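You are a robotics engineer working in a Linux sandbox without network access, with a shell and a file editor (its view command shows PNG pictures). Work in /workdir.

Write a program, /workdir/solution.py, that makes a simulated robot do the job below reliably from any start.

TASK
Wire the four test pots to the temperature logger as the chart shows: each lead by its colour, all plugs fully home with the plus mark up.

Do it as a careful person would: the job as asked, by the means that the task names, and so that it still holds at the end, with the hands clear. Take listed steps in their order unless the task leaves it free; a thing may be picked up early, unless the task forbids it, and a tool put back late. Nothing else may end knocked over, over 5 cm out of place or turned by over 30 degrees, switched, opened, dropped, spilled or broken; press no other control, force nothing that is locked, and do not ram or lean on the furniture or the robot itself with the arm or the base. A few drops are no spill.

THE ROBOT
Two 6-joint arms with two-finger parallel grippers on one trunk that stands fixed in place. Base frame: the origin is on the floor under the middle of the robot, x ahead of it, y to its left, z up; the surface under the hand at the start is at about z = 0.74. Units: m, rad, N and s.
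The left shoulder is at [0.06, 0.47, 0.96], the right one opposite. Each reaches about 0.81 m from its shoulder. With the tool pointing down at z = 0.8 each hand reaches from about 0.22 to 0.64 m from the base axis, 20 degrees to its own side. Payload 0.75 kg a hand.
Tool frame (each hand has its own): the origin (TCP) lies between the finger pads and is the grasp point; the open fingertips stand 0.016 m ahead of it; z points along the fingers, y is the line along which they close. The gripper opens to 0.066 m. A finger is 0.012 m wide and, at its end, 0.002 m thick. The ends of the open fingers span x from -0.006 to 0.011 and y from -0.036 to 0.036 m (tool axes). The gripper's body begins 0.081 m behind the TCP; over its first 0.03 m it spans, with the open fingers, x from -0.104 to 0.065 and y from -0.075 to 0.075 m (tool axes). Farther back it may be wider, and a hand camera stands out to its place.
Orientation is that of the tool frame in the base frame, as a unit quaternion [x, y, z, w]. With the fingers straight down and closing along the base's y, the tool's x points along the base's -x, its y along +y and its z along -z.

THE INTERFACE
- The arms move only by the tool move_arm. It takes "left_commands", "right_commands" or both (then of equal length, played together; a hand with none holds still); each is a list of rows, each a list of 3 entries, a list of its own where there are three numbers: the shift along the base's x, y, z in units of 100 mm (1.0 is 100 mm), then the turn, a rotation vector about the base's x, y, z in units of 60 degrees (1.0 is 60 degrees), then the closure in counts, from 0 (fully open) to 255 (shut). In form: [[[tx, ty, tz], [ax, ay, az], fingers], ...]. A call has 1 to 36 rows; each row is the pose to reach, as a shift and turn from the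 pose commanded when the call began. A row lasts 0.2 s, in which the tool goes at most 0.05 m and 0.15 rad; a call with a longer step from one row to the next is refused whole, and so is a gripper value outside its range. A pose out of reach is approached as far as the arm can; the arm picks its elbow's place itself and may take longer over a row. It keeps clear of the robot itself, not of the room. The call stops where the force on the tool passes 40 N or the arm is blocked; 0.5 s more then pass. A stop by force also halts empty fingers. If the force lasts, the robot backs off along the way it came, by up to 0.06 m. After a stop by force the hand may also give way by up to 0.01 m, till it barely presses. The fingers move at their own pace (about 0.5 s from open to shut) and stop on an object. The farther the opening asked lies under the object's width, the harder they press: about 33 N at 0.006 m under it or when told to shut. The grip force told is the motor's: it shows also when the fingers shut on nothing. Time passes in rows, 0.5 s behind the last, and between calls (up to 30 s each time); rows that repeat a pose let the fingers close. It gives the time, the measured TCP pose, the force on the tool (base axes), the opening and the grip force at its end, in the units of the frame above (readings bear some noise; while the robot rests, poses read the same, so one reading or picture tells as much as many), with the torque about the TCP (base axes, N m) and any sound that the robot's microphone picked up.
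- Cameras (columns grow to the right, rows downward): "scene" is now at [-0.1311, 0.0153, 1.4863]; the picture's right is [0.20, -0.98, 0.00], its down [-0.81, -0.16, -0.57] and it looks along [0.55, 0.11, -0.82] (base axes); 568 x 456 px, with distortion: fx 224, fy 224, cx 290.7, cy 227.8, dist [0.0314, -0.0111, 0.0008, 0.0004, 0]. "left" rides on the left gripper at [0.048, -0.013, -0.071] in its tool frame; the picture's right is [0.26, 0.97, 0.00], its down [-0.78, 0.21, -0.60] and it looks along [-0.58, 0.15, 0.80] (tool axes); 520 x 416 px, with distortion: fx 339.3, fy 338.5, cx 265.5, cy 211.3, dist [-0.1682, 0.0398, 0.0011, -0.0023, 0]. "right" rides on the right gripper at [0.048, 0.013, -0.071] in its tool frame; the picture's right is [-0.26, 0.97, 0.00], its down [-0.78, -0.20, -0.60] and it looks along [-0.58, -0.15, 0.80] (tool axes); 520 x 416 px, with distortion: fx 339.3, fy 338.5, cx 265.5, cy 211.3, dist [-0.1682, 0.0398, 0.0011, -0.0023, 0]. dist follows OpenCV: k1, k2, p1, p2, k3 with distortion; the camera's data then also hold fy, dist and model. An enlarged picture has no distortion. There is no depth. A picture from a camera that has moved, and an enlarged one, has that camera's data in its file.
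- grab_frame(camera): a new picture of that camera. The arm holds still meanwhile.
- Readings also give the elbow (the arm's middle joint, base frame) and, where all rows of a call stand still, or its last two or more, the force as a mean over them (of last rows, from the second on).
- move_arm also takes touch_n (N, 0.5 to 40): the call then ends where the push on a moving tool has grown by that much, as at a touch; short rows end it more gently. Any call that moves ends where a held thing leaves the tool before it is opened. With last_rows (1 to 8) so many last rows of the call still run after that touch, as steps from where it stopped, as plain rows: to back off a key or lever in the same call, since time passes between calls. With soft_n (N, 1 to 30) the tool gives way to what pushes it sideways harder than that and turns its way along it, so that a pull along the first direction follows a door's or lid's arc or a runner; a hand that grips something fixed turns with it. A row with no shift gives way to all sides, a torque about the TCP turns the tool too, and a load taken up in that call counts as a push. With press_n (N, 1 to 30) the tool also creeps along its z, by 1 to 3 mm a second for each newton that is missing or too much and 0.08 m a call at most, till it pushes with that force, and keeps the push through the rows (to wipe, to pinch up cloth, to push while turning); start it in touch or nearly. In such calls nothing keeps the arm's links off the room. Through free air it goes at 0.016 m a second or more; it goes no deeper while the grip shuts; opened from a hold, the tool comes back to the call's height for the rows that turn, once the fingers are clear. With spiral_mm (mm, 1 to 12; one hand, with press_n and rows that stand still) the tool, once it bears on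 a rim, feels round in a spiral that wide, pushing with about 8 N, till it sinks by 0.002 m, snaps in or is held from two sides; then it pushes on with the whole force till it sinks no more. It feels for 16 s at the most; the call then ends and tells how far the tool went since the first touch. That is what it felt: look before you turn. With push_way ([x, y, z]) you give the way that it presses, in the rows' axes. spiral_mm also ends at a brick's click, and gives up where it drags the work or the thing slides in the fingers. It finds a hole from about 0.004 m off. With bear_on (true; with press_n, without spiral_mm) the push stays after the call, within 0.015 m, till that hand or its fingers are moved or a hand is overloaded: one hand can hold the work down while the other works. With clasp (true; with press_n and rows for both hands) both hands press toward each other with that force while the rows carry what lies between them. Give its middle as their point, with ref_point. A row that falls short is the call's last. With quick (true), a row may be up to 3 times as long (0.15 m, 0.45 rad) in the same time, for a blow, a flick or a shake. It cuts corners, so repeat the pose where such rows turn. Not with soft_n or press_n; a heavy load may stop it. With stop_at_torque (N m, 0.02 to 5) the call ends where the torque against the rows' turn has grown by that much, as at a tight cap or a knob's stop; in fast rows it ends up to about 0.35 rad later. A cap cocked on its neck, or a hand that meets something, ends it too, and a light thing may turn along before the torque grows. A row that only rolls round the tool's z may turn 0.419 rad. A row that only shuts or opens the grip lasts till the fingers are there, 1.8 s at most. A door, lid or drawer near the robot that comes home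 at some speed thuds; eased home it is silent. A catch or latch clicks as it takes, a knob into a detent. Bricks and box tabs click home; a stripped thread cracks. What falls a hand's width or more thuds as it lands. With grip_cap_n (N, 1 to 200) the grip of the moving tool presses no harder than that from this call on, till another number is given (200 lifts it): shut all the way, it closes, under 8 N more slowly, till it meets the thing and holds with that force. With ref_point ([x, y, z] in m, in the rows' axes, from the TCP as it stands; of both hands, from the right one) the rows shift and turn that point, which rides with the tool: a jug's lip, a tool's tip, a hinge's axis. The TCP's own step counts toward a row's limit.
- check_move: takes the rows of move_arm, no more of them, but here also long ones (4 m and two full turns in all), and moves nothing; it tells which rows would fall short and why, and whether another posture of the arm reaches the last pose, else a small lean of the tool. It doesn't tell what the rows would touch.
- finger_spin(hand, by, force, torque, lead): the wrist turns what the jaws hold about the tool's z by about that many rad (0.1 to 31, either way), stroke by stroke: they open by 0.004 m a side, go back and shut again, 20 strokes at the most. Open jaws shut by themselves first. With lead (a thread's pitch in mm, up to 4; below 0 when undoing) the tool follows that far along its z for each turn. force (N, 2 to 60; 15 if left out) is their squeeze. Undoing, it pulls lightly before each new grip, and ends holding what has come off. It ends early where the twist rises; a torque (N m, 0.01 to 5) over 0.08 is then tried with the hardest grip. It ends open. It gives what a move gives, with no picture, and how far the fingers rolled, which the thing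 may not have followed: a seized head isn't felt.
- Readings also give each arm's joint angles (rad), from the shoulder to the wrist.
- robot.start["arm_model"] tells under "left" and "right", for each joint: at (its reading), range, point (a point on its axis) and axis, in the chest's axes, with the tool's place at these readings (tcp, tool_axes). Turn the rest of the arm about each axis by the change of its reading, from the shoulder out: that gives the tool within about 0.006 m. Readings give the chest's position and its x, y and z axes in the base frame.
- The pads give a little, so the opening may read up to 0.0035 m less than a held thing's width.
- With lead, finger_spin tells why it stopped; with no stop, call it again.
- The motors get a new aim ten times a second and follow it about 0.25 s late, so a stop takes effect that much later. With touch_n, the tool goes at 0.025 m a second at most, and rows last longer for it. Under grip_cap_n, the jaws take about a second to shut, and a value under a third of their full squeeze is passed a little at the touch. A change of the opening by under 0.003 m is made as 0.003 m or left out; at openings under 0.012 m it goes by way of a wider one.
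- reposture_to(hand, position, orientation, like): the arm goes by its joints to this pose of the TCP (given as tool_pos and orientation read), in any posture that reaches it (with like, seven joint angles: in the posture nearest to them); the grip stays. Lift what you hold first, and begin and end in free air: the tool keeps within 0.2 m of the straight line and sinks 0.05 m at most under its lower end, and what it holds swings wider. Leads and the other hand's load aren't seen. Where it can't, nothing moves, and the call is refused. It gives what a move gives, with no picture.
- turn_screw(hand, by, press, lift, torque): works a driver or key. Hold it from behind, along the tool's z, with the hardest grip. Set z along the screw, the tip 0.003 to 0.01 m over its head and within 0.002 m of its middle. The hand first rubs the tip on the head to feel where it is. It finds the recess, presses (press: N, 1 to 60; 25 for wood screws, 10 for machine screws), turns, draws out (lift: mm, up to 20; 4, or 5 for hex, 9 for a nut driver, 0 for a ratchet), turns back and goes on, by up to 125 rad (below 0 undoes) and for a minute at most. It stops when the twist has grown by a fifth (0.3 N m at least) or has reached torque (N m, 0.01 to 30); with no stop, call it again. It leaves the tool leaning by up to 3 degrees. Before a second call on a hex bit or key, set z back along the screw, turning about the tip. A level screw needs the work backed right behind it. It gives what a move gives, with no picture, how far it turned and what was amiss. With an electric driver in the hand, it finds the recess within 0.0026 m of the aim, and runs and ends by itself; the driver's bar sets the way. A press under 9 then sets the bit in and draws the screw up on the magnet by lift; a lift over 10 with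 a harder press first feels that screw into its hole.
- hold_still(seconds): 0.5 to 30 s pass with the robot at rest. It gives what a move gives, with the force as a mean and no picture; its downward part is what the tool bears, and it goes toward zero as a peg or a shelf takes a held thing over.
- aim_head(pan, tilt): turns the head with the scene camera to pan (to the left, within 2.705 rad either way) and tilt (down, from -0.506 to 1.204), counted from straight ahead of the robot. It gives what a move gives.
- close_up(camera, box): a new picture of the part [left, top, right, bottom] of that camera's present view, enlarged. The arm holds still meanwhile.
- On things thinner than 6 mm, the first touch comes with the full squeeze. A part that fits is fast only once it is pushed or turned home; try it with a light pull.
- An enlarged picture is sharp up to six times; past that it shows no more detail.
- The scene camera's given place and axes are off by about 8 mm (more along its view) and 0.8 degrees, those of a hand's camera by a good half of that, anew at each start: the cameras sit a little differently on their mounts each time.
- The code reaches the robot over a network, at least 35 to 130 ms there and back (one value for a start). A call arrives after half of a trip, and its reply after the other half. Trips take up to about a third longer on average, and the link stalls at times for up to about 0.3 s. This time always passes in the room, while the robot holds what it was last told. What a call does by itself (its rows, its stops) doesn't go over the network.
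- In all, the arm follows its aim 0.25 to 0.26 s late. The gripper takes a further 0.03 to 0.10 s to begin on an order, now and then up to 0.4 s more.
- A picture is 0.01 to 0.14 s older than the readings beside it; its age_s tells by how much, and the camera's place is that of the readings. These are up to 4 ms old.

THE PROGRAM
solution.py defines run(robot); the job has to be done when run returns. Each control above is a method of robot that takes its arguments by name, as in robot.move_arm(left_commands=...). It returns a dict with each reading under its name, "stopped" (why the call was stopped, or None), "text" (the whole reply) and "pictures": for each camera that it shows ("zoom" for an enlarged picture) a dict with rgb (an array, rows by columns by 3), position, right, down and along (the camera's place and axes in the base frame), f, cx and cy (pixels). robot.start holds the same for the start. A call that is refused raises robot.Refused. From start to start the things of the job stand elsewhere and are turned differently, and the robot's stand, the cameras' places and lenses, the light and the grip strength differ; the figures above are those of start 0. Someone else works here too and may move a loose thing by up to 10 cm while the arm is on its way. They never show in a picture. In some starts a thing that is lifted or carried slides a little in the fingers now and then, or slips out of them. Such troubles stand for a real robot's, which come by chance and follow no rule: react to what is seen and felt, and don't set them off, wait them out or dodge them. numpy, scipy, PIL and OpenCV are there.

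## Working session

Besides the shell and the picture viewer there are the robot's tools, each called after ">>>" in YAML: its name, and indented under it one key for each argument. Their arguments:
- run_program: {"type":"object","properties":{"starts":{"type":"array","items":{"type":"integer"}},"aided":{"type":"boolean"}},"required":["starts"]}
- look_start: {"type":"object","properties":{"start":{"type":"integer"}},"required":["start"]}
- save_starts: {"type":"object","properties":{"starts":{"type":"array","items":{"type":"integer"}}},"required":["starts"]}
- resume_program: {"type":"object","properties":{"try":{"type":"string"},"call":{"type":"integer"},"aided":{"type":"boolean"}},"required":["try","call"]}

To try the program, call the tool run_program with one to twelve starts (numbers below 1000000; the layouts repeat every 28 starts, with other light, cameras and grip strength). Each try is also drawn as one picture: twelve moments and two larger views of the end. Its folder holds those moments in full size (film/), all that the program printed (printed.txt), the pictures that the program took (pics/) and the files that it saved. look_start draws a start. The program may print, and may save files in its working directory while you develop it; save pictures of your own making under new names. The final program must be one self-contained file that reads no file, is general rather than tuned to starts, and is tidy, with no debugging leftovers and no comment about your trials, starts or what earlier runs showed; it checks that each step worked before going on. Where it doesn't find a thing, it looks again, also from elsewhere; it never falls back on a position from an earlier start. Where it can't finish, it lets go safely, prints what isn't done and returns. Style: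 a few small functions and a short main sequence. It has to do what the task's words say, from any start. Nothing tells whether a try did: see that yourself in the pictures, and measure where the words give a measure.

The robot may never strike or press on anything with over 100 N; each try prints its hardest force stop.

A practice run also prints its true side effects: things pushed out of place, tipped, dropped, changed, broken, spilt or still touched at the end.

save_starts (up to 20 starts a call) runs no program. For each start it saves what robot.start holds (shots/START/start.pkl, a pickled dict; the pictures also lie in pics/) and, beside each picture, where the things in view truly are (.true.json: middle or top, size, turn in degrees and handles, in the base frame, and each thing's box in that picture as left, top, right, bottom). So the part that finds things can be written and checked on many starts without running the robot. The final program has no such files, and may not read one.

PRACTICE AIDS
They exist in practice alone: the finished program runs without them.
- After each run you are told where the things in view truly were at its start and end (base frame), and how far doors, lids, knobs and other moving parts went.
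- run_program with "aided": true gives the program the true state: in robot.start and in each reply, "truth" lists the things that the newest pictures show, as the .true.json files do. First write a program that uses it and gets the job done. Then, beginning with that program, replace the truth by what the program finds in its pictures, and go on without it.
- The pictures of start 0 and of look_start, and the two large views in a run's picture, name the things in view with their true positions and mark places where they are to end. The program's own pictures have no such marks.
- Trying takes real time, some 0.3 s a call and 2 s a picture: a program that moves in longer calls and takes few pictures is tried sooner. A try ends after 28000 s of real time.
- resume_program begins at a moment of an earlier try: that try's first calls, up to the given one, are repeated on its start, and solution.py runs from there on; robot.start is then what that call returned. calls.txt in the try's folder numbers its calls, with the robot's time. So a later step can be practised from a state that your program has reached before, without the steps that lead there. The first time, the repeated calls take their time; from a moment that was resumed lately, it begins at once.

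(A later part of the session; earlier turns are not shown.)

>>> run_program:
  starts: [392,422,437,416,503,410,417,418,393,403]

```text
start 392: the program ran to its end; ended at 1122 s after 786 calls; force stops 0; side effects: none; picture: runs/042_start392/film.png
truly, at the start (base frame, m): yellow lead middle [0.346, 0.286, 0.742]; yellow plug middle [0.456, 0.306, 0.746], turned -98.0 degrees; yellow plug middle [0.446, 0.237, 0.746], turned -98.0 degrees; green lead middle [0.266, -0.255, 0.742]; green plug middle [0.352, -0.184, 0.746], turned -69.0 degrees; green plug middle [0.378, -0.249, 0.746], turned -69.0 degrees; orange lead middle [0.263, 0.395, 0.743]; orange plug middle [0.344, 0.465, 0.746], turned -60.0 degrees; orange plug middle [0.355, 0.433, 0.746], turned -52.0 degrees; purple lead middle [0.365, 0.081, 0.742]; purple plug middle [0.476, 0.094, 0.746], turned -102.0 degrees; purple plug middle [0.462, 0.026, 0.746], turned -102.0 degrees
truly, at the end (base frame, m): yellow lead middle [0.42, 0.221, 0.754]; yellow plug middle [0.512, 0.39, 0.78], turned -90.0 degrees; yellow plug middle [0.512, 0.055, 0.78], turned -90.0 degrees; green lead middle [0.405, 0.214, 0.756]; green plug middle [0.512, 0.276, 0.78], turned -91.0 degrees; green plug middle [0.512, 0.156, 0.78], turned -91.0 degrees; orange lead middle [0.405, -0.051, 0.756]; orange plug middle [0.512, 0.005, 0.78], turned -91.0 degrees; orange plug middle [0.512, -0.115, 0.78], turned -90.0 degrees; purple lead middle [0.42, -0.061, 0.754]; purple plug middle [0.512, 0.105, 0.78], turned -90.0 degrees; purple plug middle [0.512, -0.23, 0.78], turned -90.0 degrees
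trying again: the green plug's outline is unclear
trying again: the green plug's outline is unclear
trying again: the green plug's outline is unclear
trying again: the green plug's outline is unclear
trying again: the green plug's outline is unclear
trying again: the green plug's outline is unclear
trying again: the green plug's outline is unclear
trying again: the green plug's outline is unclear
trying again: the green plug's outline is unclear
trying again: the green plug's outline is unclear
trying again: the green plug's outline is unclear
trying again: the green plug's outline is unclear
trying again: the green plug's outline is unclear
trying again: the green plug's outline is unclear
trying again: the green plug's outline is unclear
trying again: the green plug's outline is unclear
all eight plugs are home

start 422: the program ran to its end; ended at 922 s after 688 calls; force stops 0; side effects: none; picture: runs/042_start422/film.png
truly, at the start (base frame, m): yellow lead middle [0.321, 0.152, 0.742]; yellow plug middle [0.424, 0.196, 0.746], turned -85.0 degrees; yellow plug middle [0.43, 0.126, 0.746], turned -85.0 degrees; green lead middle [0.301, -0.284, 0.743]; green plug middle [0.413, -0.288, 0.746], turned -110.0 degrees; green plug middle [0.389, -0.353, 0.746], turned -110.0 degrees; orange lead middle [0.254, 0.356, 0.742]; orange plug middle [0.365, 0.351, 0.746], turned -111.0 degrees; orange plug middle [0.34, 0.285, 0.746], turned -111.0 degrees; purple lead middle [0.343, -0.147, 0.743]; purple plug middle [0.432, -0.079, 0.746], turned -72.0 degrees; purple plug middle [0.454, -0.146, 0.746], turned -72.0 degrees
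truly, at the end (base frame, m): yellow lead middle [0.42, 0.172, 0.754]; yellow plug middle [0.512, 0.34, 0.78], turned -90.0 degrees; yellow plug middle [0.512, 0.005, 0.78], turned -90.0 degrees; green lead middle [0.405, 0.161, 0.755]; green plug middle [0.512, 0.225, 0.78], turned -91.0 degrees; green plug middle [0.512, 0.105, 0.78], turned -91.0 degrees; orange lead middle [0.405, -0.105, 0.756]; orange plug middle [0.512, -0.045, 0.78], turned -90.0 degrees; orange plug middle [0.512, -0.165, 0.78], turned -90.0 degrees; purple lead middle [0.42, -0.11, 0.754]; purple plug middle [0.512, 0.056, 0.78], turned -91.0 degrees; purple plug middle [0.512, -0.28, 0.78], turned -89.0 degrees
all eight plugs are home

start 437: the program ran to its end; ended at 953 s after 655 calls; force stops 0; side effects: none; picture: runs/042_start437/film.png
truly, at the start (base frame, m): yellow lead middle [0.338, 0.21, 0.743]; yellow plug middle [0.403, 0.3, 0.746], turned -54.0 degrees; yellow plug middle [0.444, 0.243, 0.746], turned -54.0 degrees; green lead middle [0.355, -0.249, 0.742]; green plug middle [0.465, -0.228, 0.746], turned -98.0 degrees; green plug middle [0.455, -0.298, 0.746], turned -98.0 degrees; orange lead middle [0.313, 0.431, 0.742]; orange plug middle [0.424, 0.436, 0.746], turned -106.0 degrees; orange plug middle [0.405, 0.369, 0.746], turned -106.0 degrees; purple lead middle [0.364, 0.142, 0.743]; purple plug middle [0.474, 0.13, 0.746], turned -115.0 degrees; purple plug middle [0.445, 0.066, 0.746], turned -115.0 degrees
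truly, at the end (base frame, m): yellow lead middle [0.42, 0.221, 0.754]; yellow plug middle [0.512, 0.391, 0.78], turned -91.0 degrees; yellow plug middle [0.512, 0.055, 0.78], turned -91.0 degrees; green lead middle [0.405, 0.216, 0.755]; green plug middle [0.512, 0.275, 0.78], turned -91.0 degrees; green plug middle [0.512, 0.155, 0.78], turned -90.0 degrees; orange lead middle [0.405, -0.052, 0.756]; orange plug middle [0.512, 0.006, 0.78], turned -91.0 degrees; orange plug middle [0.512, -0.115, 0.78], turned -89.0 degrees; purple lead middle [0.42, -0.061, 0.754]; purple plug middle [0.512, 0.105, 0.78], turned -90.0 degrees; purple plug middle [0.512, -0.23, 0.78], turned -90.0 degrees
trying again: the fingers hold the green plug too high up
all eight plugs are home

start 416: the program ran to its end; ended at 835 s after 634 calls; force stops 2, the hardest at 40 N; side effects: none; picture: runs/042_start416/film.png
truly, at the start (base frame, m): yellow lead middle [0.271, 0.269, 0.742]; yellow plug middle [0.369, 0.321, 0.746], turned -80.0 degrees; yellow plug middle [0.381, 0.253, 0.746], turned -80.0 degrees; green lead middle [0.262, -0.178, 0.742]; green plug middle [0.361, -0.126, 0.746], turned -81.0 degrees; green plug middle [0.372, -0.195, 0.746], turned -81.0 degrees; orange lead middle [0.312, 0.574, 0.742]; orange plug middle [0.418, 0.539, 0.746], turned -127.0 degrees; orange plug middle [0.376, 0.483, 0.746], turned -127.0 degrees; purple lead middle [0.286, 0.097, 0.743]; purple plug middle [0.381, 0.156, 0.746], turned -78.0 degrees; purple plug middle [0.398, 0.088, 0.746], turned -77.0 degrees; wiring chart middle [0.764, 0.098, 0.903], turned -89.0 degrees
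truly, at the end (base frame, m): yellow lead middle [0.37, 0.273, 0.754]; yellow plug middle [0.462, 0.44, 0.78], turned -90.0 degrees; yellow plug middle [0.462, 0.106, 0.78], turned -92.0 degrees; green lead middle [0.354, 0.264, 0.755]; green plug middle [0.462, 0.326, 0.78], turned -92.0 degrees; green plug middle [0.462, 0.206, 0.78], turned -92.0 degrees; orange lead middle [0.354, 0.0, 0.755]; orange plug middle [0.462, 0.055, 0.78], turned -91.0 degrees; orange plug middle [0.462, -0.065, 0.78], turned -90.0 degrees; purple lead middle [0.371, -0.01, 0.754]; purple plug middle [0.462, 0.156, 0.78], turned -92.0 degrees; purple plug middle [0.462, -0.18, 0.78], turned -90.0 degrees
all eight plugs are home

start 503: the program ran to its end; ended at 820 s after 582 calls; force stops 0; side effects: none; picture: runs/042_start503/film.png
truly, at the start (base frame, m): yellow lead middle [0.279, 0.213, 0.742]; yellow plug middle [0.387, 0.189, 0.746], turned -121.0 degrees; yellow plug middle [0.351, 0.129, 0.746], turned -121.0 degrees; green lead middle [0.326, -0.31, 0.742]; green plug middle [0.436, -0.291, 0.746], turned -99.0 degrees; green plug middle [0.426, -0.361, 0.746], turned -99.0 degrees; orange lead middle [0.235, 0.335, 0.74]; orange plug middle [0.331, 0.393, 0.746], turned -77.0 degrees; orange plug middle [0.345, 0.324, 0.747], turned -74.0 degrees; purple lead middle [0.333, 0.086, 0.742]; purple plug middle [0.442, 0.062, 0.746], turned -121.0 degrees; purple plug middle [0.406, 0.002, 0.746], turned -121.0 degrees
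truly, at the end (base frame, m): yellow lead middle [0.42, 0.17, 0.754]; yellow plug middle [0.512, 0.34, 0.78], turned -90.0 degrees; yellow plug middle [0.512, 0.005, 0.78], turned -90.0 degrees; green lead middle [0.405, 0.162, 0.755]; green plug middle [0.512, 0.225, 0.78], turned -90.0 degrees; green plug middle [0.512, 0.105, 0.78], turned -91.0 degrees; orange lead middle [0.404, -0.105, 0.755]; orange plug middle [0.511, -0.045, 0.78], turned -90.0 degrees; orange plug middle [0.512, -0.165, 0.78], turned -89.0 degrees; purple lead middle [0.421, -0.109, 0.754]; purple plug middle [0.512, 0.055, 0.78], turned -91.0 degrees; purple plug middle [0.512, -0.28, 0.78], turned -90.0 degrees
all eight plugs are home

start 410: the program ran to its end; ended at 925 s after 670 calls; force stops 0; side effects: none; picture: runs/042_start410/film.png
truly, at the start (base frame, m): yellow lead middle [0.271, 0.189, 0.743]; yellow plug middle [0.381, 0.204, 0.747], turned -97.0 degrees; yellow plug middle [0.369, 0.137, 0.746], turned -99.0 degrees; green lead middle [0.26, -0.351, 0.742]; green plug middle [0.348, -0.282, 0.746], turned -70.0 degrees; green plug middle [0.371, -0.348, 0.746], turned -70.0 degrees; orange lead middle [0.294, 0.3, 0.743]; orange plug middle [0.4, 0.341, 0.746], turned -88.0 degrees; orange plug middle [0.402, 0.271, 0.746], turned -88.0 degrees; purple lead middle [0.29, 0.065, 0.745]; purple plug middle [0.409, 0.046, 0.746], turned -128.0 degrees; purple plug middle [0.366, -0.009, 0.746], turned -128.0 degrees
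truly, at the end (base frame, m): yellow lead middle [0.419, 0.175, 0.755]; yellow plug middle [0.512, 0.34, 0.78], turned -91.0 degrees; yellow plug middle [0.512, 0.005, 0.78], turned -90.0 degrees; green lead middle [0.405, 0.167, 0.756]; green plug middle [0.512, 0.225, 0.78], turned -90.0 degrees; green plug middle [0.512, 0.106, 0.78], turned -91.0 degrees; orange lead middle [0.405, -0.086, 0.756]; orange plug middle [0.512, -0.045, 0.78], turned -90.0 degrees; orange plug middle [0.511, -0.165, 0.78], turned -90.0 degrees; purple lead middle [0.419, -0.114, 0.754]; purple plug middle [0.512, 0.055, 0.78], turned -90.0 degrees; purple plug middle [0.512, -0.28, 0.78], turned -90.0 degrees
trying again: the left arm can't reach its goal
all eight plugs are home

start 417: the program ran to its end; ended at 758 s after 580 calls; force stops 0; side effects: none; picture: runs/042_start417/film.png
truly, at the start (base frame, m): yellow lead middle [0.345, 0.065, 0.743]; yellow plug middle [0.452, 0.099, 0.746], turned -90.0 degrees; yellow plug middle [0.451, 0.029, 0.747], turned -90.0 degrees; green lead middle [0.25, -0.315, 0.742]; green plug middle [0.361, -0.313, 0.746], turned -107.0 degrees; green plug middle [0.34, -0.38, 0.746], turned -107.0 degrees; orange lead middle [0.289, 0.262, 0.742]; orange plug middle [0.4, 0.256, 0.746], turned -111.0 degrees; orange plug middle [0.375, 0.191, 0.746], turned -111.0 degrees; purple lead middle [0.349, -0.068, 0.743]; purple plug middle [0.46, -0.073, 0.746], turned -111.0 degrees; purple plug middle [0.436, -0.138, 0.746], turned -111.0 degrees
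truly, at the end (base frame, m): yellow lead middle [0.421, 0.119, 0.754]; yellow plug middle [0.512, 0.29, 0.78], turned -90.0 degrees; yellow plug middle [0.512, -0.045, 0.78], turned -90.0 degrees; green lead middle [0.405, 0.113, 0.755]; green plug middle [0.512, 0.175, 0.78], turned -90.0 degrees; green plug middle [0.512, 0.056, 0.78], turned -90.0 degrees; orange lead middle [0.405, -0.156, 0.756]; orange plug middle [0.512, -0.095, 0.78], turned -90.0 degrees; orange plug middle [0.512, -0.215, 0.78], turned -89.0 degrees; purple lead middle [0.42, -0.161, 0.754]; purple plug middle [0.512, 0.005, 0.78], turned -90.0 degrees; purple plug middle [0.512, -0.33, 0.78], turned -90.0 degrees
all eight plugs are home

start 418: the program ran to its end; ended at 966 s after 670 calls; force stops 0; side effects: none; picture: runs/042_start418/film.png
truly, at the start (base frame, m): yellow lead middle [0.365, 0.16, 0.742]; yellow plug middle [0.474, 0.135, 0.746], turned -121.0 degrees; yellow plug middle [0.438, 0.075, 0.746], turned -121.0 degrees; green lead middle [0.282, -0.299, 0.743]; green plug middle [0.382, -0.256, 0.746], turned -85.0 degrees; green plug middle [0.391, -0.325, 0.746], turned -84.0 degrees; orange lead middle [0.399, 0.464, 0.742]; orange plug middle [0.506, 0.432, 0.746], turned -125.0 degrees; orange plug middle [0.466, 0.375, 0.746], turned -125.0 degrees; purple lead middle [0.283, -0.139, 0.743]; purple plug middle [0.38, -0.083, 0.746], turned -78.0 degrees; purple plug middle [0.395, -0.151, 0.746], turned -79.0 degrees
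truly, at the end (base frame, m): yellow lead middle [0.42, 0.172, 0.754]; yellow plug middle [0.512, 0.34, 0.78], turned -91.0 degrees; yellow plug middle [0.512, 0.005, 0.78], turned -91.0 degrees; green lead middle [0.403, 0.155, 0.755]; green plug middle [0.511, 0.225, 0.78], turned -91.0 degrees; green plug middle [0.512, 0.105, 0.78], turned -90.0 degrees; orange lead middle [0.404, -0.102, 0.755]; orange plug middle [0.512, -0.044, 0.78], turned -92.0 degrees; orange plug middle [0.512, -0.165, 0.78], turned -90.0 degrees; purple lead middle [0.42, -0.109, 0.754]; purple plug middle [0.512, 0.056, 0.78], turned -91.0 degrees; purple plug middle [0.512, -0.28, 0.78], turned -90.0 degrees
all eight plugs are home

start 393: the program ran to its end; ended at 925 s after 716 calls; force stops 1, the hardest at 40 N; side effects: none; picture: runs/042_start393/film.png
truly, at the start (base frame, m): yellow lead middle [0.281, 0.156, 0.742]; yellow plug middle [0.392, 0.154, 0.746], turned -109.0 degrees; yellow plug middle [0.369, 0.088, 0.746], turned -109.0 degrees; green lead middle [0.252, -0.281, 0.742]; green plug middle [0.339, -0.211, 0.746], turned -70.0 degrees; green plug middle [0.364, -0.276, 0.746], turned -70.0 degrees; orange lead middle [0.234, 0.322, 0.74]; orange plug middle [0.34, 0.358, 0.746], turned -89.0 degrees; orange plug middle [0.341, 0.288, 0.746], turned -89.0 degrees; purple lead middle [0.359, -0.112, 0.742]; purple plug middle [0.445, -0.086, 0.746], turned -65.0 degrees; purple plug middle [0.475, -0.15, 0.746], turned -65.0 degrees
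truly, at the end (base frame, m): yellow lead middle [0.42, 0.171, 0.754]; yellow plug middle [0.511, 0.34, 0.78], turned -90.0 degrees; yellow plug middle [0.512, 0.005, 0.78], turned -90.0 degrees; green lead middle [0.405, 0.167, 0.755]; green plug middle [0.512, 0.225, 0.78], turned -90.0 degrees; green plug middle [0.512, 0.105, 0.78], turned -91.0 degrees; orange lead middle [0.405, -0.105, 0.756]; orange plug middle [0.512, -0.045, 0.78], turned -90.0 degrees; orange plug middle [0.512, -0.165, 0.78], turned -91.0 degrees; purple lead middle [0.418, -0.106, 0.756]; purple plug middle [0.512, 0.055, 0.78], turned -90.0 degrees; purple plug middle [0.512, -0.28, 0.78], turned -91.0 degrees
trying again: the right arm stopped in row 1 (right hand): the force on the tool passed its limit at 40 N (the readings are from after the stop); the commanded pose is now the measured one
all eight plugs are home

start 403: the program ran to its end; ended at 1042 s after 707 calls; force stops 0; side effects: none; picture: runs/042_start403/film.png
truly, at the start (base frame, m): yellow lead middle [0.331, 0.1, 0.745]; yellow plug middle [0.449, 0.112, 0.746], turned -99.0 degrees; yellow plug middle [0.424, 0.044, 0.747], turned -103.0 degrees; green lead middle [0.333, -0.26, 0.742]; green plug middle [0.4, -0.171, 0.746], turned -55.0 degrees; green plug middle [0.44, -0.228, 0.746], turned -55.0 degrees; orange lead middle [0.316, 0.235, 0.742]; orange plug middle [0.405, 0.304, 0.746], turned -71.0 degrees; orange plug middle [0.429, 0.238, 0.746], turned -70.0 degrees; purple lead middle [0.35, -0.047, 0.742]; purple plug middle [0.452, -0.004, 0.746], turned -87.0 degrees; purple plug middle [0.458, -0.074, 0.746], turned -85.0 degrees
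truly, at the end (base frame, m): yellow lead middle [0.419, 0.171, 0.754]; yellow plug middle [0.511, 0.341, 0.78], turned -91.0 degrees; yellow plug middle [0.512, 0.006, 0.78], turned -91.0 degrees; green lead middle [0.405, 0.164, 0.755]; green plug middle [0.512, 0.226, 0.78], turned -91.0 degrees; green plug middle [0.512, 0.105, 0.78], turned -90.0 degrees; orange lead middle [0.405, -0.101, 0.756]; orange plug middle [0.512, -0.045, 0.78], turned -90.0 degrees; orange plug middle [0.512, -0.165, 0.78], turned -90.0 degrees; purple lead middle [0.42, -0.11, 0.753]; purple plug middle [0.512, 0.055, 0.78], turned -91.0 degrees; purple plug middle [0.512, -0.28, 0.78], turned -90.0 degrees
all eight plugs are home
```

```bash
cd /workdir && cp core.py core_o.py && wc -l core.py && cat runs/042_start392/log.txt | cut -c1-200 | head -150
```

```text
1405 core.py
#17 chart {'yellow': ('pot 1', 'CH 3'), 'green': ('pot 2', 'CH 1'), 'orange': ('pot 3', 'CH 4'), 'purple': ('pot 4', 'CH 2')}
#19    sock 18 [-7.2  3.6 -5.2] [0.  1.1 0.8]
#19    sock 18 [ 0.  0. -0.] [-0. -0. -0.]
#19 bearings left [-6.8 -3.4 -0. ] err [ 0.7  0.1 -0.2 -1.8  0.3  1.2] mount [-1.3 -0.1  0.4]
#22    sock 20 [  1.  -13.   -7.8] [-4.6 -0.1  1.8]
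#22    sock 20 [ 0.  0. -0.] [-0.  0. -0.]
#22 bearings right [-3.8 -2.2  0.4] err [ 0.7 -0.7  1.  -1.5 -1.7  6.2] mount [ 9.7  2.6 -5.9]
#26 PLAN [y<o] n16 c20.9 pL>* pR>36,4 gL>32,-2 gR>36,-8 pR>* oL>36,52 yR>* yL>* gL>36,20 gR>* gL>* oR>32,22 oL>32,30 oR>36,-4 oL>* oR>*
#26 MOVE purple CH 2 from [497.  93.] -10 to socket
#26  pick left purple 26 tip 1.8
#28    plug [ 0.4  1.7 -1.6] -2 q [1.52, -0.5, 0.67]
#30    plug [-0.6 -0.3  0.2] 0 q [1.49, -0.47, 0.62]
#33    plug [-0.1 -0.2  0.2] 0 q [1.48, -0.47, 0.6]
#38    creep 4 [ 0.7  0.5 -2.8] [ 1.5 -1.5  2.1] [-8.1  7.5  2.7]
#40    creep 2 [ 1.5 -1.5 -9.9] [-0.1 -0.3 -0.2] [-9.   7.9  5.2]
#42   held [0.3 0.6 0.4] [-0.1 -0.4  0.6] gap 0.0238
#42  plug_in CH 2
#44    sock 5 [-1.1  1.1  0.6] [0.3 0.2 0.5] at [-90.1 -15.6  -5. ] [ 0.4 -0.3 -0.4]
#46    holes [ 1.3  0.4 -0.6] at [-62.5   1.1   0.2] [ 0.3  0.2 -0.4]
#48    holes [ 0.4  0.1 -0.4] at [-41.4   0.   -1.2] [0.1 0.5 0.1]
#50    holes [ 0.5  0.2 -0.3] at [-29.7  -0.7  -0.6] [-0.2  0.2  0. ]
#52    holes [-0.6  0.1  0.2] at [-21.6  -0.1  -0.6] [ 0.2 -0.1  0. ]
#59   entered [-10.8  -0.2  -0.2] [ 0.1 -0.   0.1] [-10.    8.9   3.5] held [0.2 0.5 0.4] [ 0.  -0.2  0.5] q [1.36, -0.48, 0.75]
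#60    push 3.5 [-9.8 -0.2 -0.2] [-0.  -0.   0.1] [-7.3  2.4  1.2] 
#61    push 7.0 [-7.9  0.2 -0.1] [-0.1 -0.3 -0.2] [-8.8  1.6  0.7] 
#62    push 10.5 [-4.6  0.  -0.3] [-0.2 -0.4 -0.3] [-19.6   6.8   1.7] 
#63    push 14.0 [-3.1  0.3 -0.6] [ 0.1 -0.3 -0.3] [-25.9   5.9   3. ] 
#64    push 17.5 [ 0.9  0.4 -0.4] [-0.2 -0.5 -0.6] [-24.    1.5  -0.1] snap
#64  HOME
#71 PLAN [y<o] n15 c19.9 pR>36,4 gL>32,-2 gR>36,-8 pR>* oL>36,52 yR>* yL>* gL>36,20 gR>* gL>* oR>32,22 oL>32,30 oR>36,-4 oL>* oR>*
#71 MOVE purple pot 4 from [483.  25.] -10 to [363.  40.]
#71  pick left purple 26 tip 1.8
#73    plug [ 0.1 -0.8 -0.3] -2 q [1.25, -0.45, 0.82]
#75    plug [ 0.4 -0.2 -0.1] 0 q [1.2, -0.43, 0.78]
#78    plug [-0.5  0.3 -0.1] 0 q [1.22, -0.45, 0.75]
#80    creep 1 [-0.3 -0.2 -2. ] [ 0.1 -0.4 -1. ] [-6.   7.3  3.4]
#82    creep 2 [  0.1  -0.4 -13. ] [ 0.6  0.1 -0.7] [-9.1 10.1  5.3]
#84   held [0.3 0.4 0.5] [-0.  -0.8  0. ] gap 0.0238
#88    creep 3 [  1.3  -0.1 -18. ] [ 1.1  0.  -0.7] [-6.2 10.8  8.2]
#88   put [-1.   0.2  0.8] [ 1.  -0.4 -0.1] [-6.2 10.8  8.2]
#95 PLAN [y<o] n14 c19.5 gL>32,-2 gR>36,-8 pR>* oL>36,52 yR>* yL>* gL>36,20 gR>* gL>* oR>32,22 oL>32,30 oR>36,-4 oL>* oR>*
#95 MOVE green pot 2 from [ 370. -178.] 20 to [318. -20.]
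#95  pick right green 18 tip 1.8
#97    plug [ 2.1 -1.2 -4.6] 1 q [2.13, -0.38, 0.46]
#99    plug [-0.6  0.6  1. ] 0 q [2.09, -0.36, 0.4]
#102    plug [-0.1  0.4  0. ] 0 q [2.1, -0.4, 0.37]
#105    creep 2 [ 0.2  1.2 -1.3] [-0.9 -0.5  0.4] [-5.7 -6.4  2.2]
#108    creep 3 [ -0.9  -0.5 -11.6] [-0.8 -1.3 -1.6] [-0.4 -3.9  3.5]
#110   held [-0.9 -0.6 -0.6] [-1.1  0.1 -0. ] gap 0.0238
#114    creep 3 [ 1.3  1.8 -8.7] [-0.2 -0.4  1. ] [ -4.2 -10.9   2.6]
#114   put [ 0.3  0.1 -1. ] [-1.4 -0.   0.3] [ -4.2 -10.9   2.6]
#121 PLAN [y<o] n13 c18.6 gR>36,-8 pR>* oL>36,52 yR>* yL>* gL>36,20 gR>* gL>* oR>32,22 oL>32,30 oR>36,-4 oL>* oR>*
#121 MOVE green CH 1 from [ 391. -253.] -40 to [363. -80.]
#121  pick right green 26 tip 1.8
#123    plug [ 0.1  3.9 -2.3] 3 q [1.99, -0.64, 0.88]
#125    plug [-0.5 -0.1 -0.3] 0 q [2.01, -0.67, 0.78]
#128    plug [-0.1 -0.1  0.6] 0 q [2.01, -0.71, 0.73]
#130    creep 1 [-0.7 -0.  -2.6] [-0.1 -0.2  0.1] [-2.5 -2.4  3.3]
#132    creep 2 [ -0.1  -0.2 -11.9] [ 0.4  0.  -1.2] [-6.1 -4.   8.5]
#134   held [-0.5 -1.   0. ] [ 0.1 -0.8 -1.4] gap 0.0238
#138    creep 3 [  1.5   2.3 -10.9] [-0.2 -0.5  1.3] [-4.9 -8.8  3.8]
#138   put [ 0.   0.5 -1.5] [-0.6  0.7  0.3] [-4.9 -8.8  3.8]
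#145 PLAN [y<o] n12 c17.5 pR>* oL>36,52 yR>* yL>* gL>36,20 gR>* gL>* oR>32,22 oL>32,30 oR>36,-4 oL>* oR>*
#145 MOVE purple pot 4 from [377.  23.] -30 to socket
#145  pick right purple 22 tip 1.8
#147    plug [ 1.4 -1.4 -1.1] -6 q [0.63, -0.4, 1.5]
#149    plug [-0.5  0.2 -0.7] 0 q [0.58, -0.37, 1.49]
#152    plug [-0.4  0.   0.6] 0 q [0.63, -0.38, 1.45]
#157    creep 4 [  1.9  -4.3 -11.9] [-1.3 -0.4 -3.9] [ -8.1 -16.7   1.1]
#161    creep 4 [ -1.3  -0.4 -15.9] [-0.4 -1.1 -1. ] [ 8.8 18.9  7.6]
#163   held [ 0.7 -0.8  0.3] [-0.7 -1.4 -1. ] gap 0.0242
#163  plug_in pot 4
#165    sock 8 [-0.9 -0.9 -1.4] [-0.7  0.3  0. ] at [-89.1  18.5   3.9] [ 1.6  1.2 -0.4]
#167    holes [ 0.9  1.1 -0.3] at [-62.2  -0.6  -2.1] [-0.2  0.2  0.1]
#169    holes [ 1.1 -0.2 -0.2] at [-42.8  -1.7  -0.9] [-0.3  0.4 -0.3]
#171    holes [ 1.1  0.2 -0.7] at [-29.8  -0.2   0.3] [ 0.1 -0.1 -0.1]
#173    holes [-0.2  0.1 -0.3] at [-22.5  -0.3  -0.2] [-0.1  0.1  0.3]
#181   entered [-11.5   0.3   0.4] [-0.1  0.1  0.2] [-15.   -7.2   5.1] held [ 0.7 -0.8  0.3] [-0.8 -1.2 -1.2] q [1.71, -0.34, 0.56]
#182    push 3.5 [-10.4   0.3   0.5] [-0.  -0.  -0.2] [-15.1  -6.7   5.4] 
#183    push 7.0 [-6.9  0.   0.5] [-0.  -0.2 -0.1] [-17.4  -4.7   3.5] 
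#184    push 10.5 [-4.9  0.4  0.5] [-0.3  0.2 -0. ] [-21.7  -3.9   4.8] 
#185    push 14.0 [-1.6  0.3  0.5] [ 0.1 -0.3  0.3] [-18.4  -0.6   0.5] snap
#185  HOME
#192 PLAN [y<o] n11 c16.7 oL>36,52 yR>* yL>* gL>36,20 gR>* gL>* oR>32,22 oL>32,30 oR>36,-4 oL>* oR>*
#192 MOVE orange CH 4 from [365. 481.] 30 to [363. 520.] hemmed
#192  pick left orange 30 tip 4.5
#194    plug [-6.  -6.  -2.5] 0 q [2.68, -1.41, 0.41]
#196    plug [-0.1 -0.  -0.1] 0 q [2.67, -1.66, 0.37]
#199    plug [-0.3  0.3  0.3] 0 q [2.66, -1.81, 0.39]
#200    flanked False
#202    creep 1 [-1.2 -0.2 -3. ] [ 0.   0.1 -0.2] [3.2 0.3 2.4]
#206    creep 4 [  0.    0.1 -12.2] [-0.5 -0.9  0.9] [-6.1  1.3  4. ]
#208   held [0.3 0.4 1.4] [-0.8  0.6  0.1] gap 0.0238
#213    creep 4 [ -1.2   3.9 -14.8] [ 0.6 -0.1  0.5] [-5.3 -3.3  3.3]
#213   put [-0.8 -0.4 -0.9] [-1.2  1.  -0.6] [-5.3 -3.3  3.3]
#220 PLAN [] n10 c16.2 yR>* yL>* gL>36,20 gR>* gL>* oR>32,22 oL>32,30 oR>36,-4 oL>* oR>*
#220 MOVE yellow CH 3 from [467. 237.] -10 to socket
#220  pick left yellow 22 tip 1.8
#222    plug [ 0.3 -0.5 -1.7] 1 q [2.03, -0.45, 0.43]
#224    plug [-0.5 -0.   0.1] 0 q [1.97, -0.45, 0.4]
#227    plug [-0.  -0.1  0.4] 0 q [1.98, -0.49, 0.37]
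#228    creep 0 [ 0.2 -0.1 -1.4] [ 0.2 -0.1 -1.4] [-6.3  5.1  3.2]
#230    creep 2 [  0.2  -0.1 -13.4] [ 0.3  0.5 -0.4] [-8.3  4.9  6.7]
#232   held [0.1 0.7 1.1] [-0.8 -1.1  1.1] gap 0.0242
#232  plug_in CH 3
#234    sock 4 [-2.1 -0.6  2.1] [-0.1  0.1 -0.4] at [-87.6 -12.2 -10.8] [ 1.1 -1.   0.3]
#236    holes [ 1.6  0.4 -1. ] at [-60.4  -3.1   0.9] [-0.4  0.1 -0. ]
#238    holes [ 1.5  0.1 -0.6] at [-43.8   2.8  -1.5] [ 0.4  0.6 -0. ]
#240    holes [ 0.6  0.2 -1. ] at [-30.4  -1.    0.5] [ 0.1  0.1 -0.2]
#242    holes [ 0.3 -0.1 -0.1] at [-23.4  -0.4  -1. ] [-0.  -0.1  0. ]
#252   entered [-11.1  -0.6   0.5] [-0.2 -0.   0.3] [-18.4  14.5   5.5] held [0.2 0.7 1.1] [-0.7 -1.3  0.9] q [1.0, -0.32, 0.98]
#253    push 3.5 [-9.1  0.2  0.7] [ 0.1 -0.  -0.1] [-14.3  10.7   2.9] 
#254    push 7.0 [-6.4 -0.1  0.3] [ 0.1 -0.1  0. ] [-20.5  12.6   2.6] 
#255    push 10.5 [-4.7 -0.3  0.5] [ 0.3 -0.  -0. ] [-26.7  13.7   3.7] 
#256    push 14.0 [-0.9 -0.2  0.4] [ 0.2 -0.1 -0. ] [-21.    3.3   1.9] snap
#256  HOME
#263 PLAN [p<y] n9 c14.9 yL>* gL>36,20 gR>* gL>* oR>32,22 oL>32,30 oR>36,-4 oL>* oR>*
#263 MOVE yellow pot 1 from [471. 315.] 50 to socket
#263  pick left yellow 26 tip 1.8
#265    plug [-4.1 -3.5 -0.5] 1 q [1.84, -0.61, 0.9]
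#267    plug [-0.3  0.2 -0.3] 0 q [1.82, -0.61, 0.86]
#270    plug [-0.1 -0.1  0.2] 0 q [1.82, -0.63, 0.83]
#272    creep 1 [-0.9 -0.4 -2.1] [-1.  -0.4  0.8] [-7.2  3.8  3.5]
#276    creep 4 [ -1.   -0.4 -11.2] [-2.4  1.2 -0.5] [ 2.7 -1.1  3.3]
#278   held [-0.4  0.7  0.3] [ 0.2 -0.   1.1] gap 0.0238
#278  plug_in pot 1
#280    sock 8 [-2.9 -2.4 -1. ] [-0.3 -0.  -1.2] at [-85.8 -15.1  -0.8] [-1.1  0.9  0.8]
#282    holes [ 1.5  0.1 -0.7] at [-64.5  -1.7  -1.4] [-0.1  0.2 -0.1]
#284    holes [ 0.5 -0.8 -0.6] at [-40.9   0.3   0.2] [-0.2  0.2 -0.2]
#286    holes [ 0.6 -0.2 -0.1] at [-30.7   0.1  -0.1] [ 0.1 -0.3 -0.1]
#288    holes [-0.5  0.   0.2] at [-20.4   0.9  -0.2] [ 0.7 -0.1 -0.1]
#295   entered [-11.1  -0.   -0. ] [0.6 0.1 0. ] [-11.7   1.9   4.3] held [-0.2  0.6  0.4] [-0.2 -0.2  0.8] q [2.06, -0.44, 0.25]
#296    push 3.5 [-10.1  -0.1   0.1] [0.1 0.1 0.2] [-8.6  0.2  3.8] 
#297    push 7.0 [-9.6 -0.1 -0. ] [-0.   0.   0.1] [-14.1  -0.5   4.9] 
#298    push 10.5 [-6.9 -0.2  0. ] [ 0.1 -0.4  0.1] [-15.6  -1.6   0.1] 
#299    push 14.0 [-5.1 -0.4 -0.1] [-0.2 -0.1 -0.4] [-21.2  -0.6   2.6] 
#300    push 17.5 [-3.6 -0.3 -0.1] [-0.1 -0.1  0.2] [-19.8  -1.4   1.3] 
#301    push 21.0 [-0.  -0.3  0.1] [-0.3 -0.2  0.4] [-26.   -0.5   0.8] snap
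#301  HOME
#308 PLAN [p<y] n8 c13.5 gL>36,20 gR>* gL>* oR>32,22 oL>32,30 oR>36,-4 oL>* oR>*
#308 MOVE green pot 2 from [316. -14.] 20 to [363. 200.]
#308  pick left green 13 tip 1.8
#310    plug [4.4 3.2 1.5] 4 q [1.09, -0.25, 1.22]
#312    plug [-0.5 -0.1 -0.3] 0 q [1.1, -0.25, 1.19]
#315    plug [-0.3 -0.2  0. ] 0 q [1.11, -0.25, 1.16]
#320    creep 4 [ 1.   0.6 -1.1] [ 0.2 -1.7  2.7] [-4.   7.8  2.4]
#322    creep 2 [ 0.2 -1.7 -9.3] [-0.5  0.9 -0.4] [-6.7 14.7  4.9]
#324   held [-0.2  0.6  0.4] [ 0.3 -1.6  0.3] gap 0.0238
#329    creep 4 [  2.4   1.5 -20.6] [ 1.  -0.6 -0.4] [-5.8  3.2  8.1]
#329   put [-1.3  0.4  0.1] [-0.3  1.2 -0.5] [-5.8  3.2  8.1]
```

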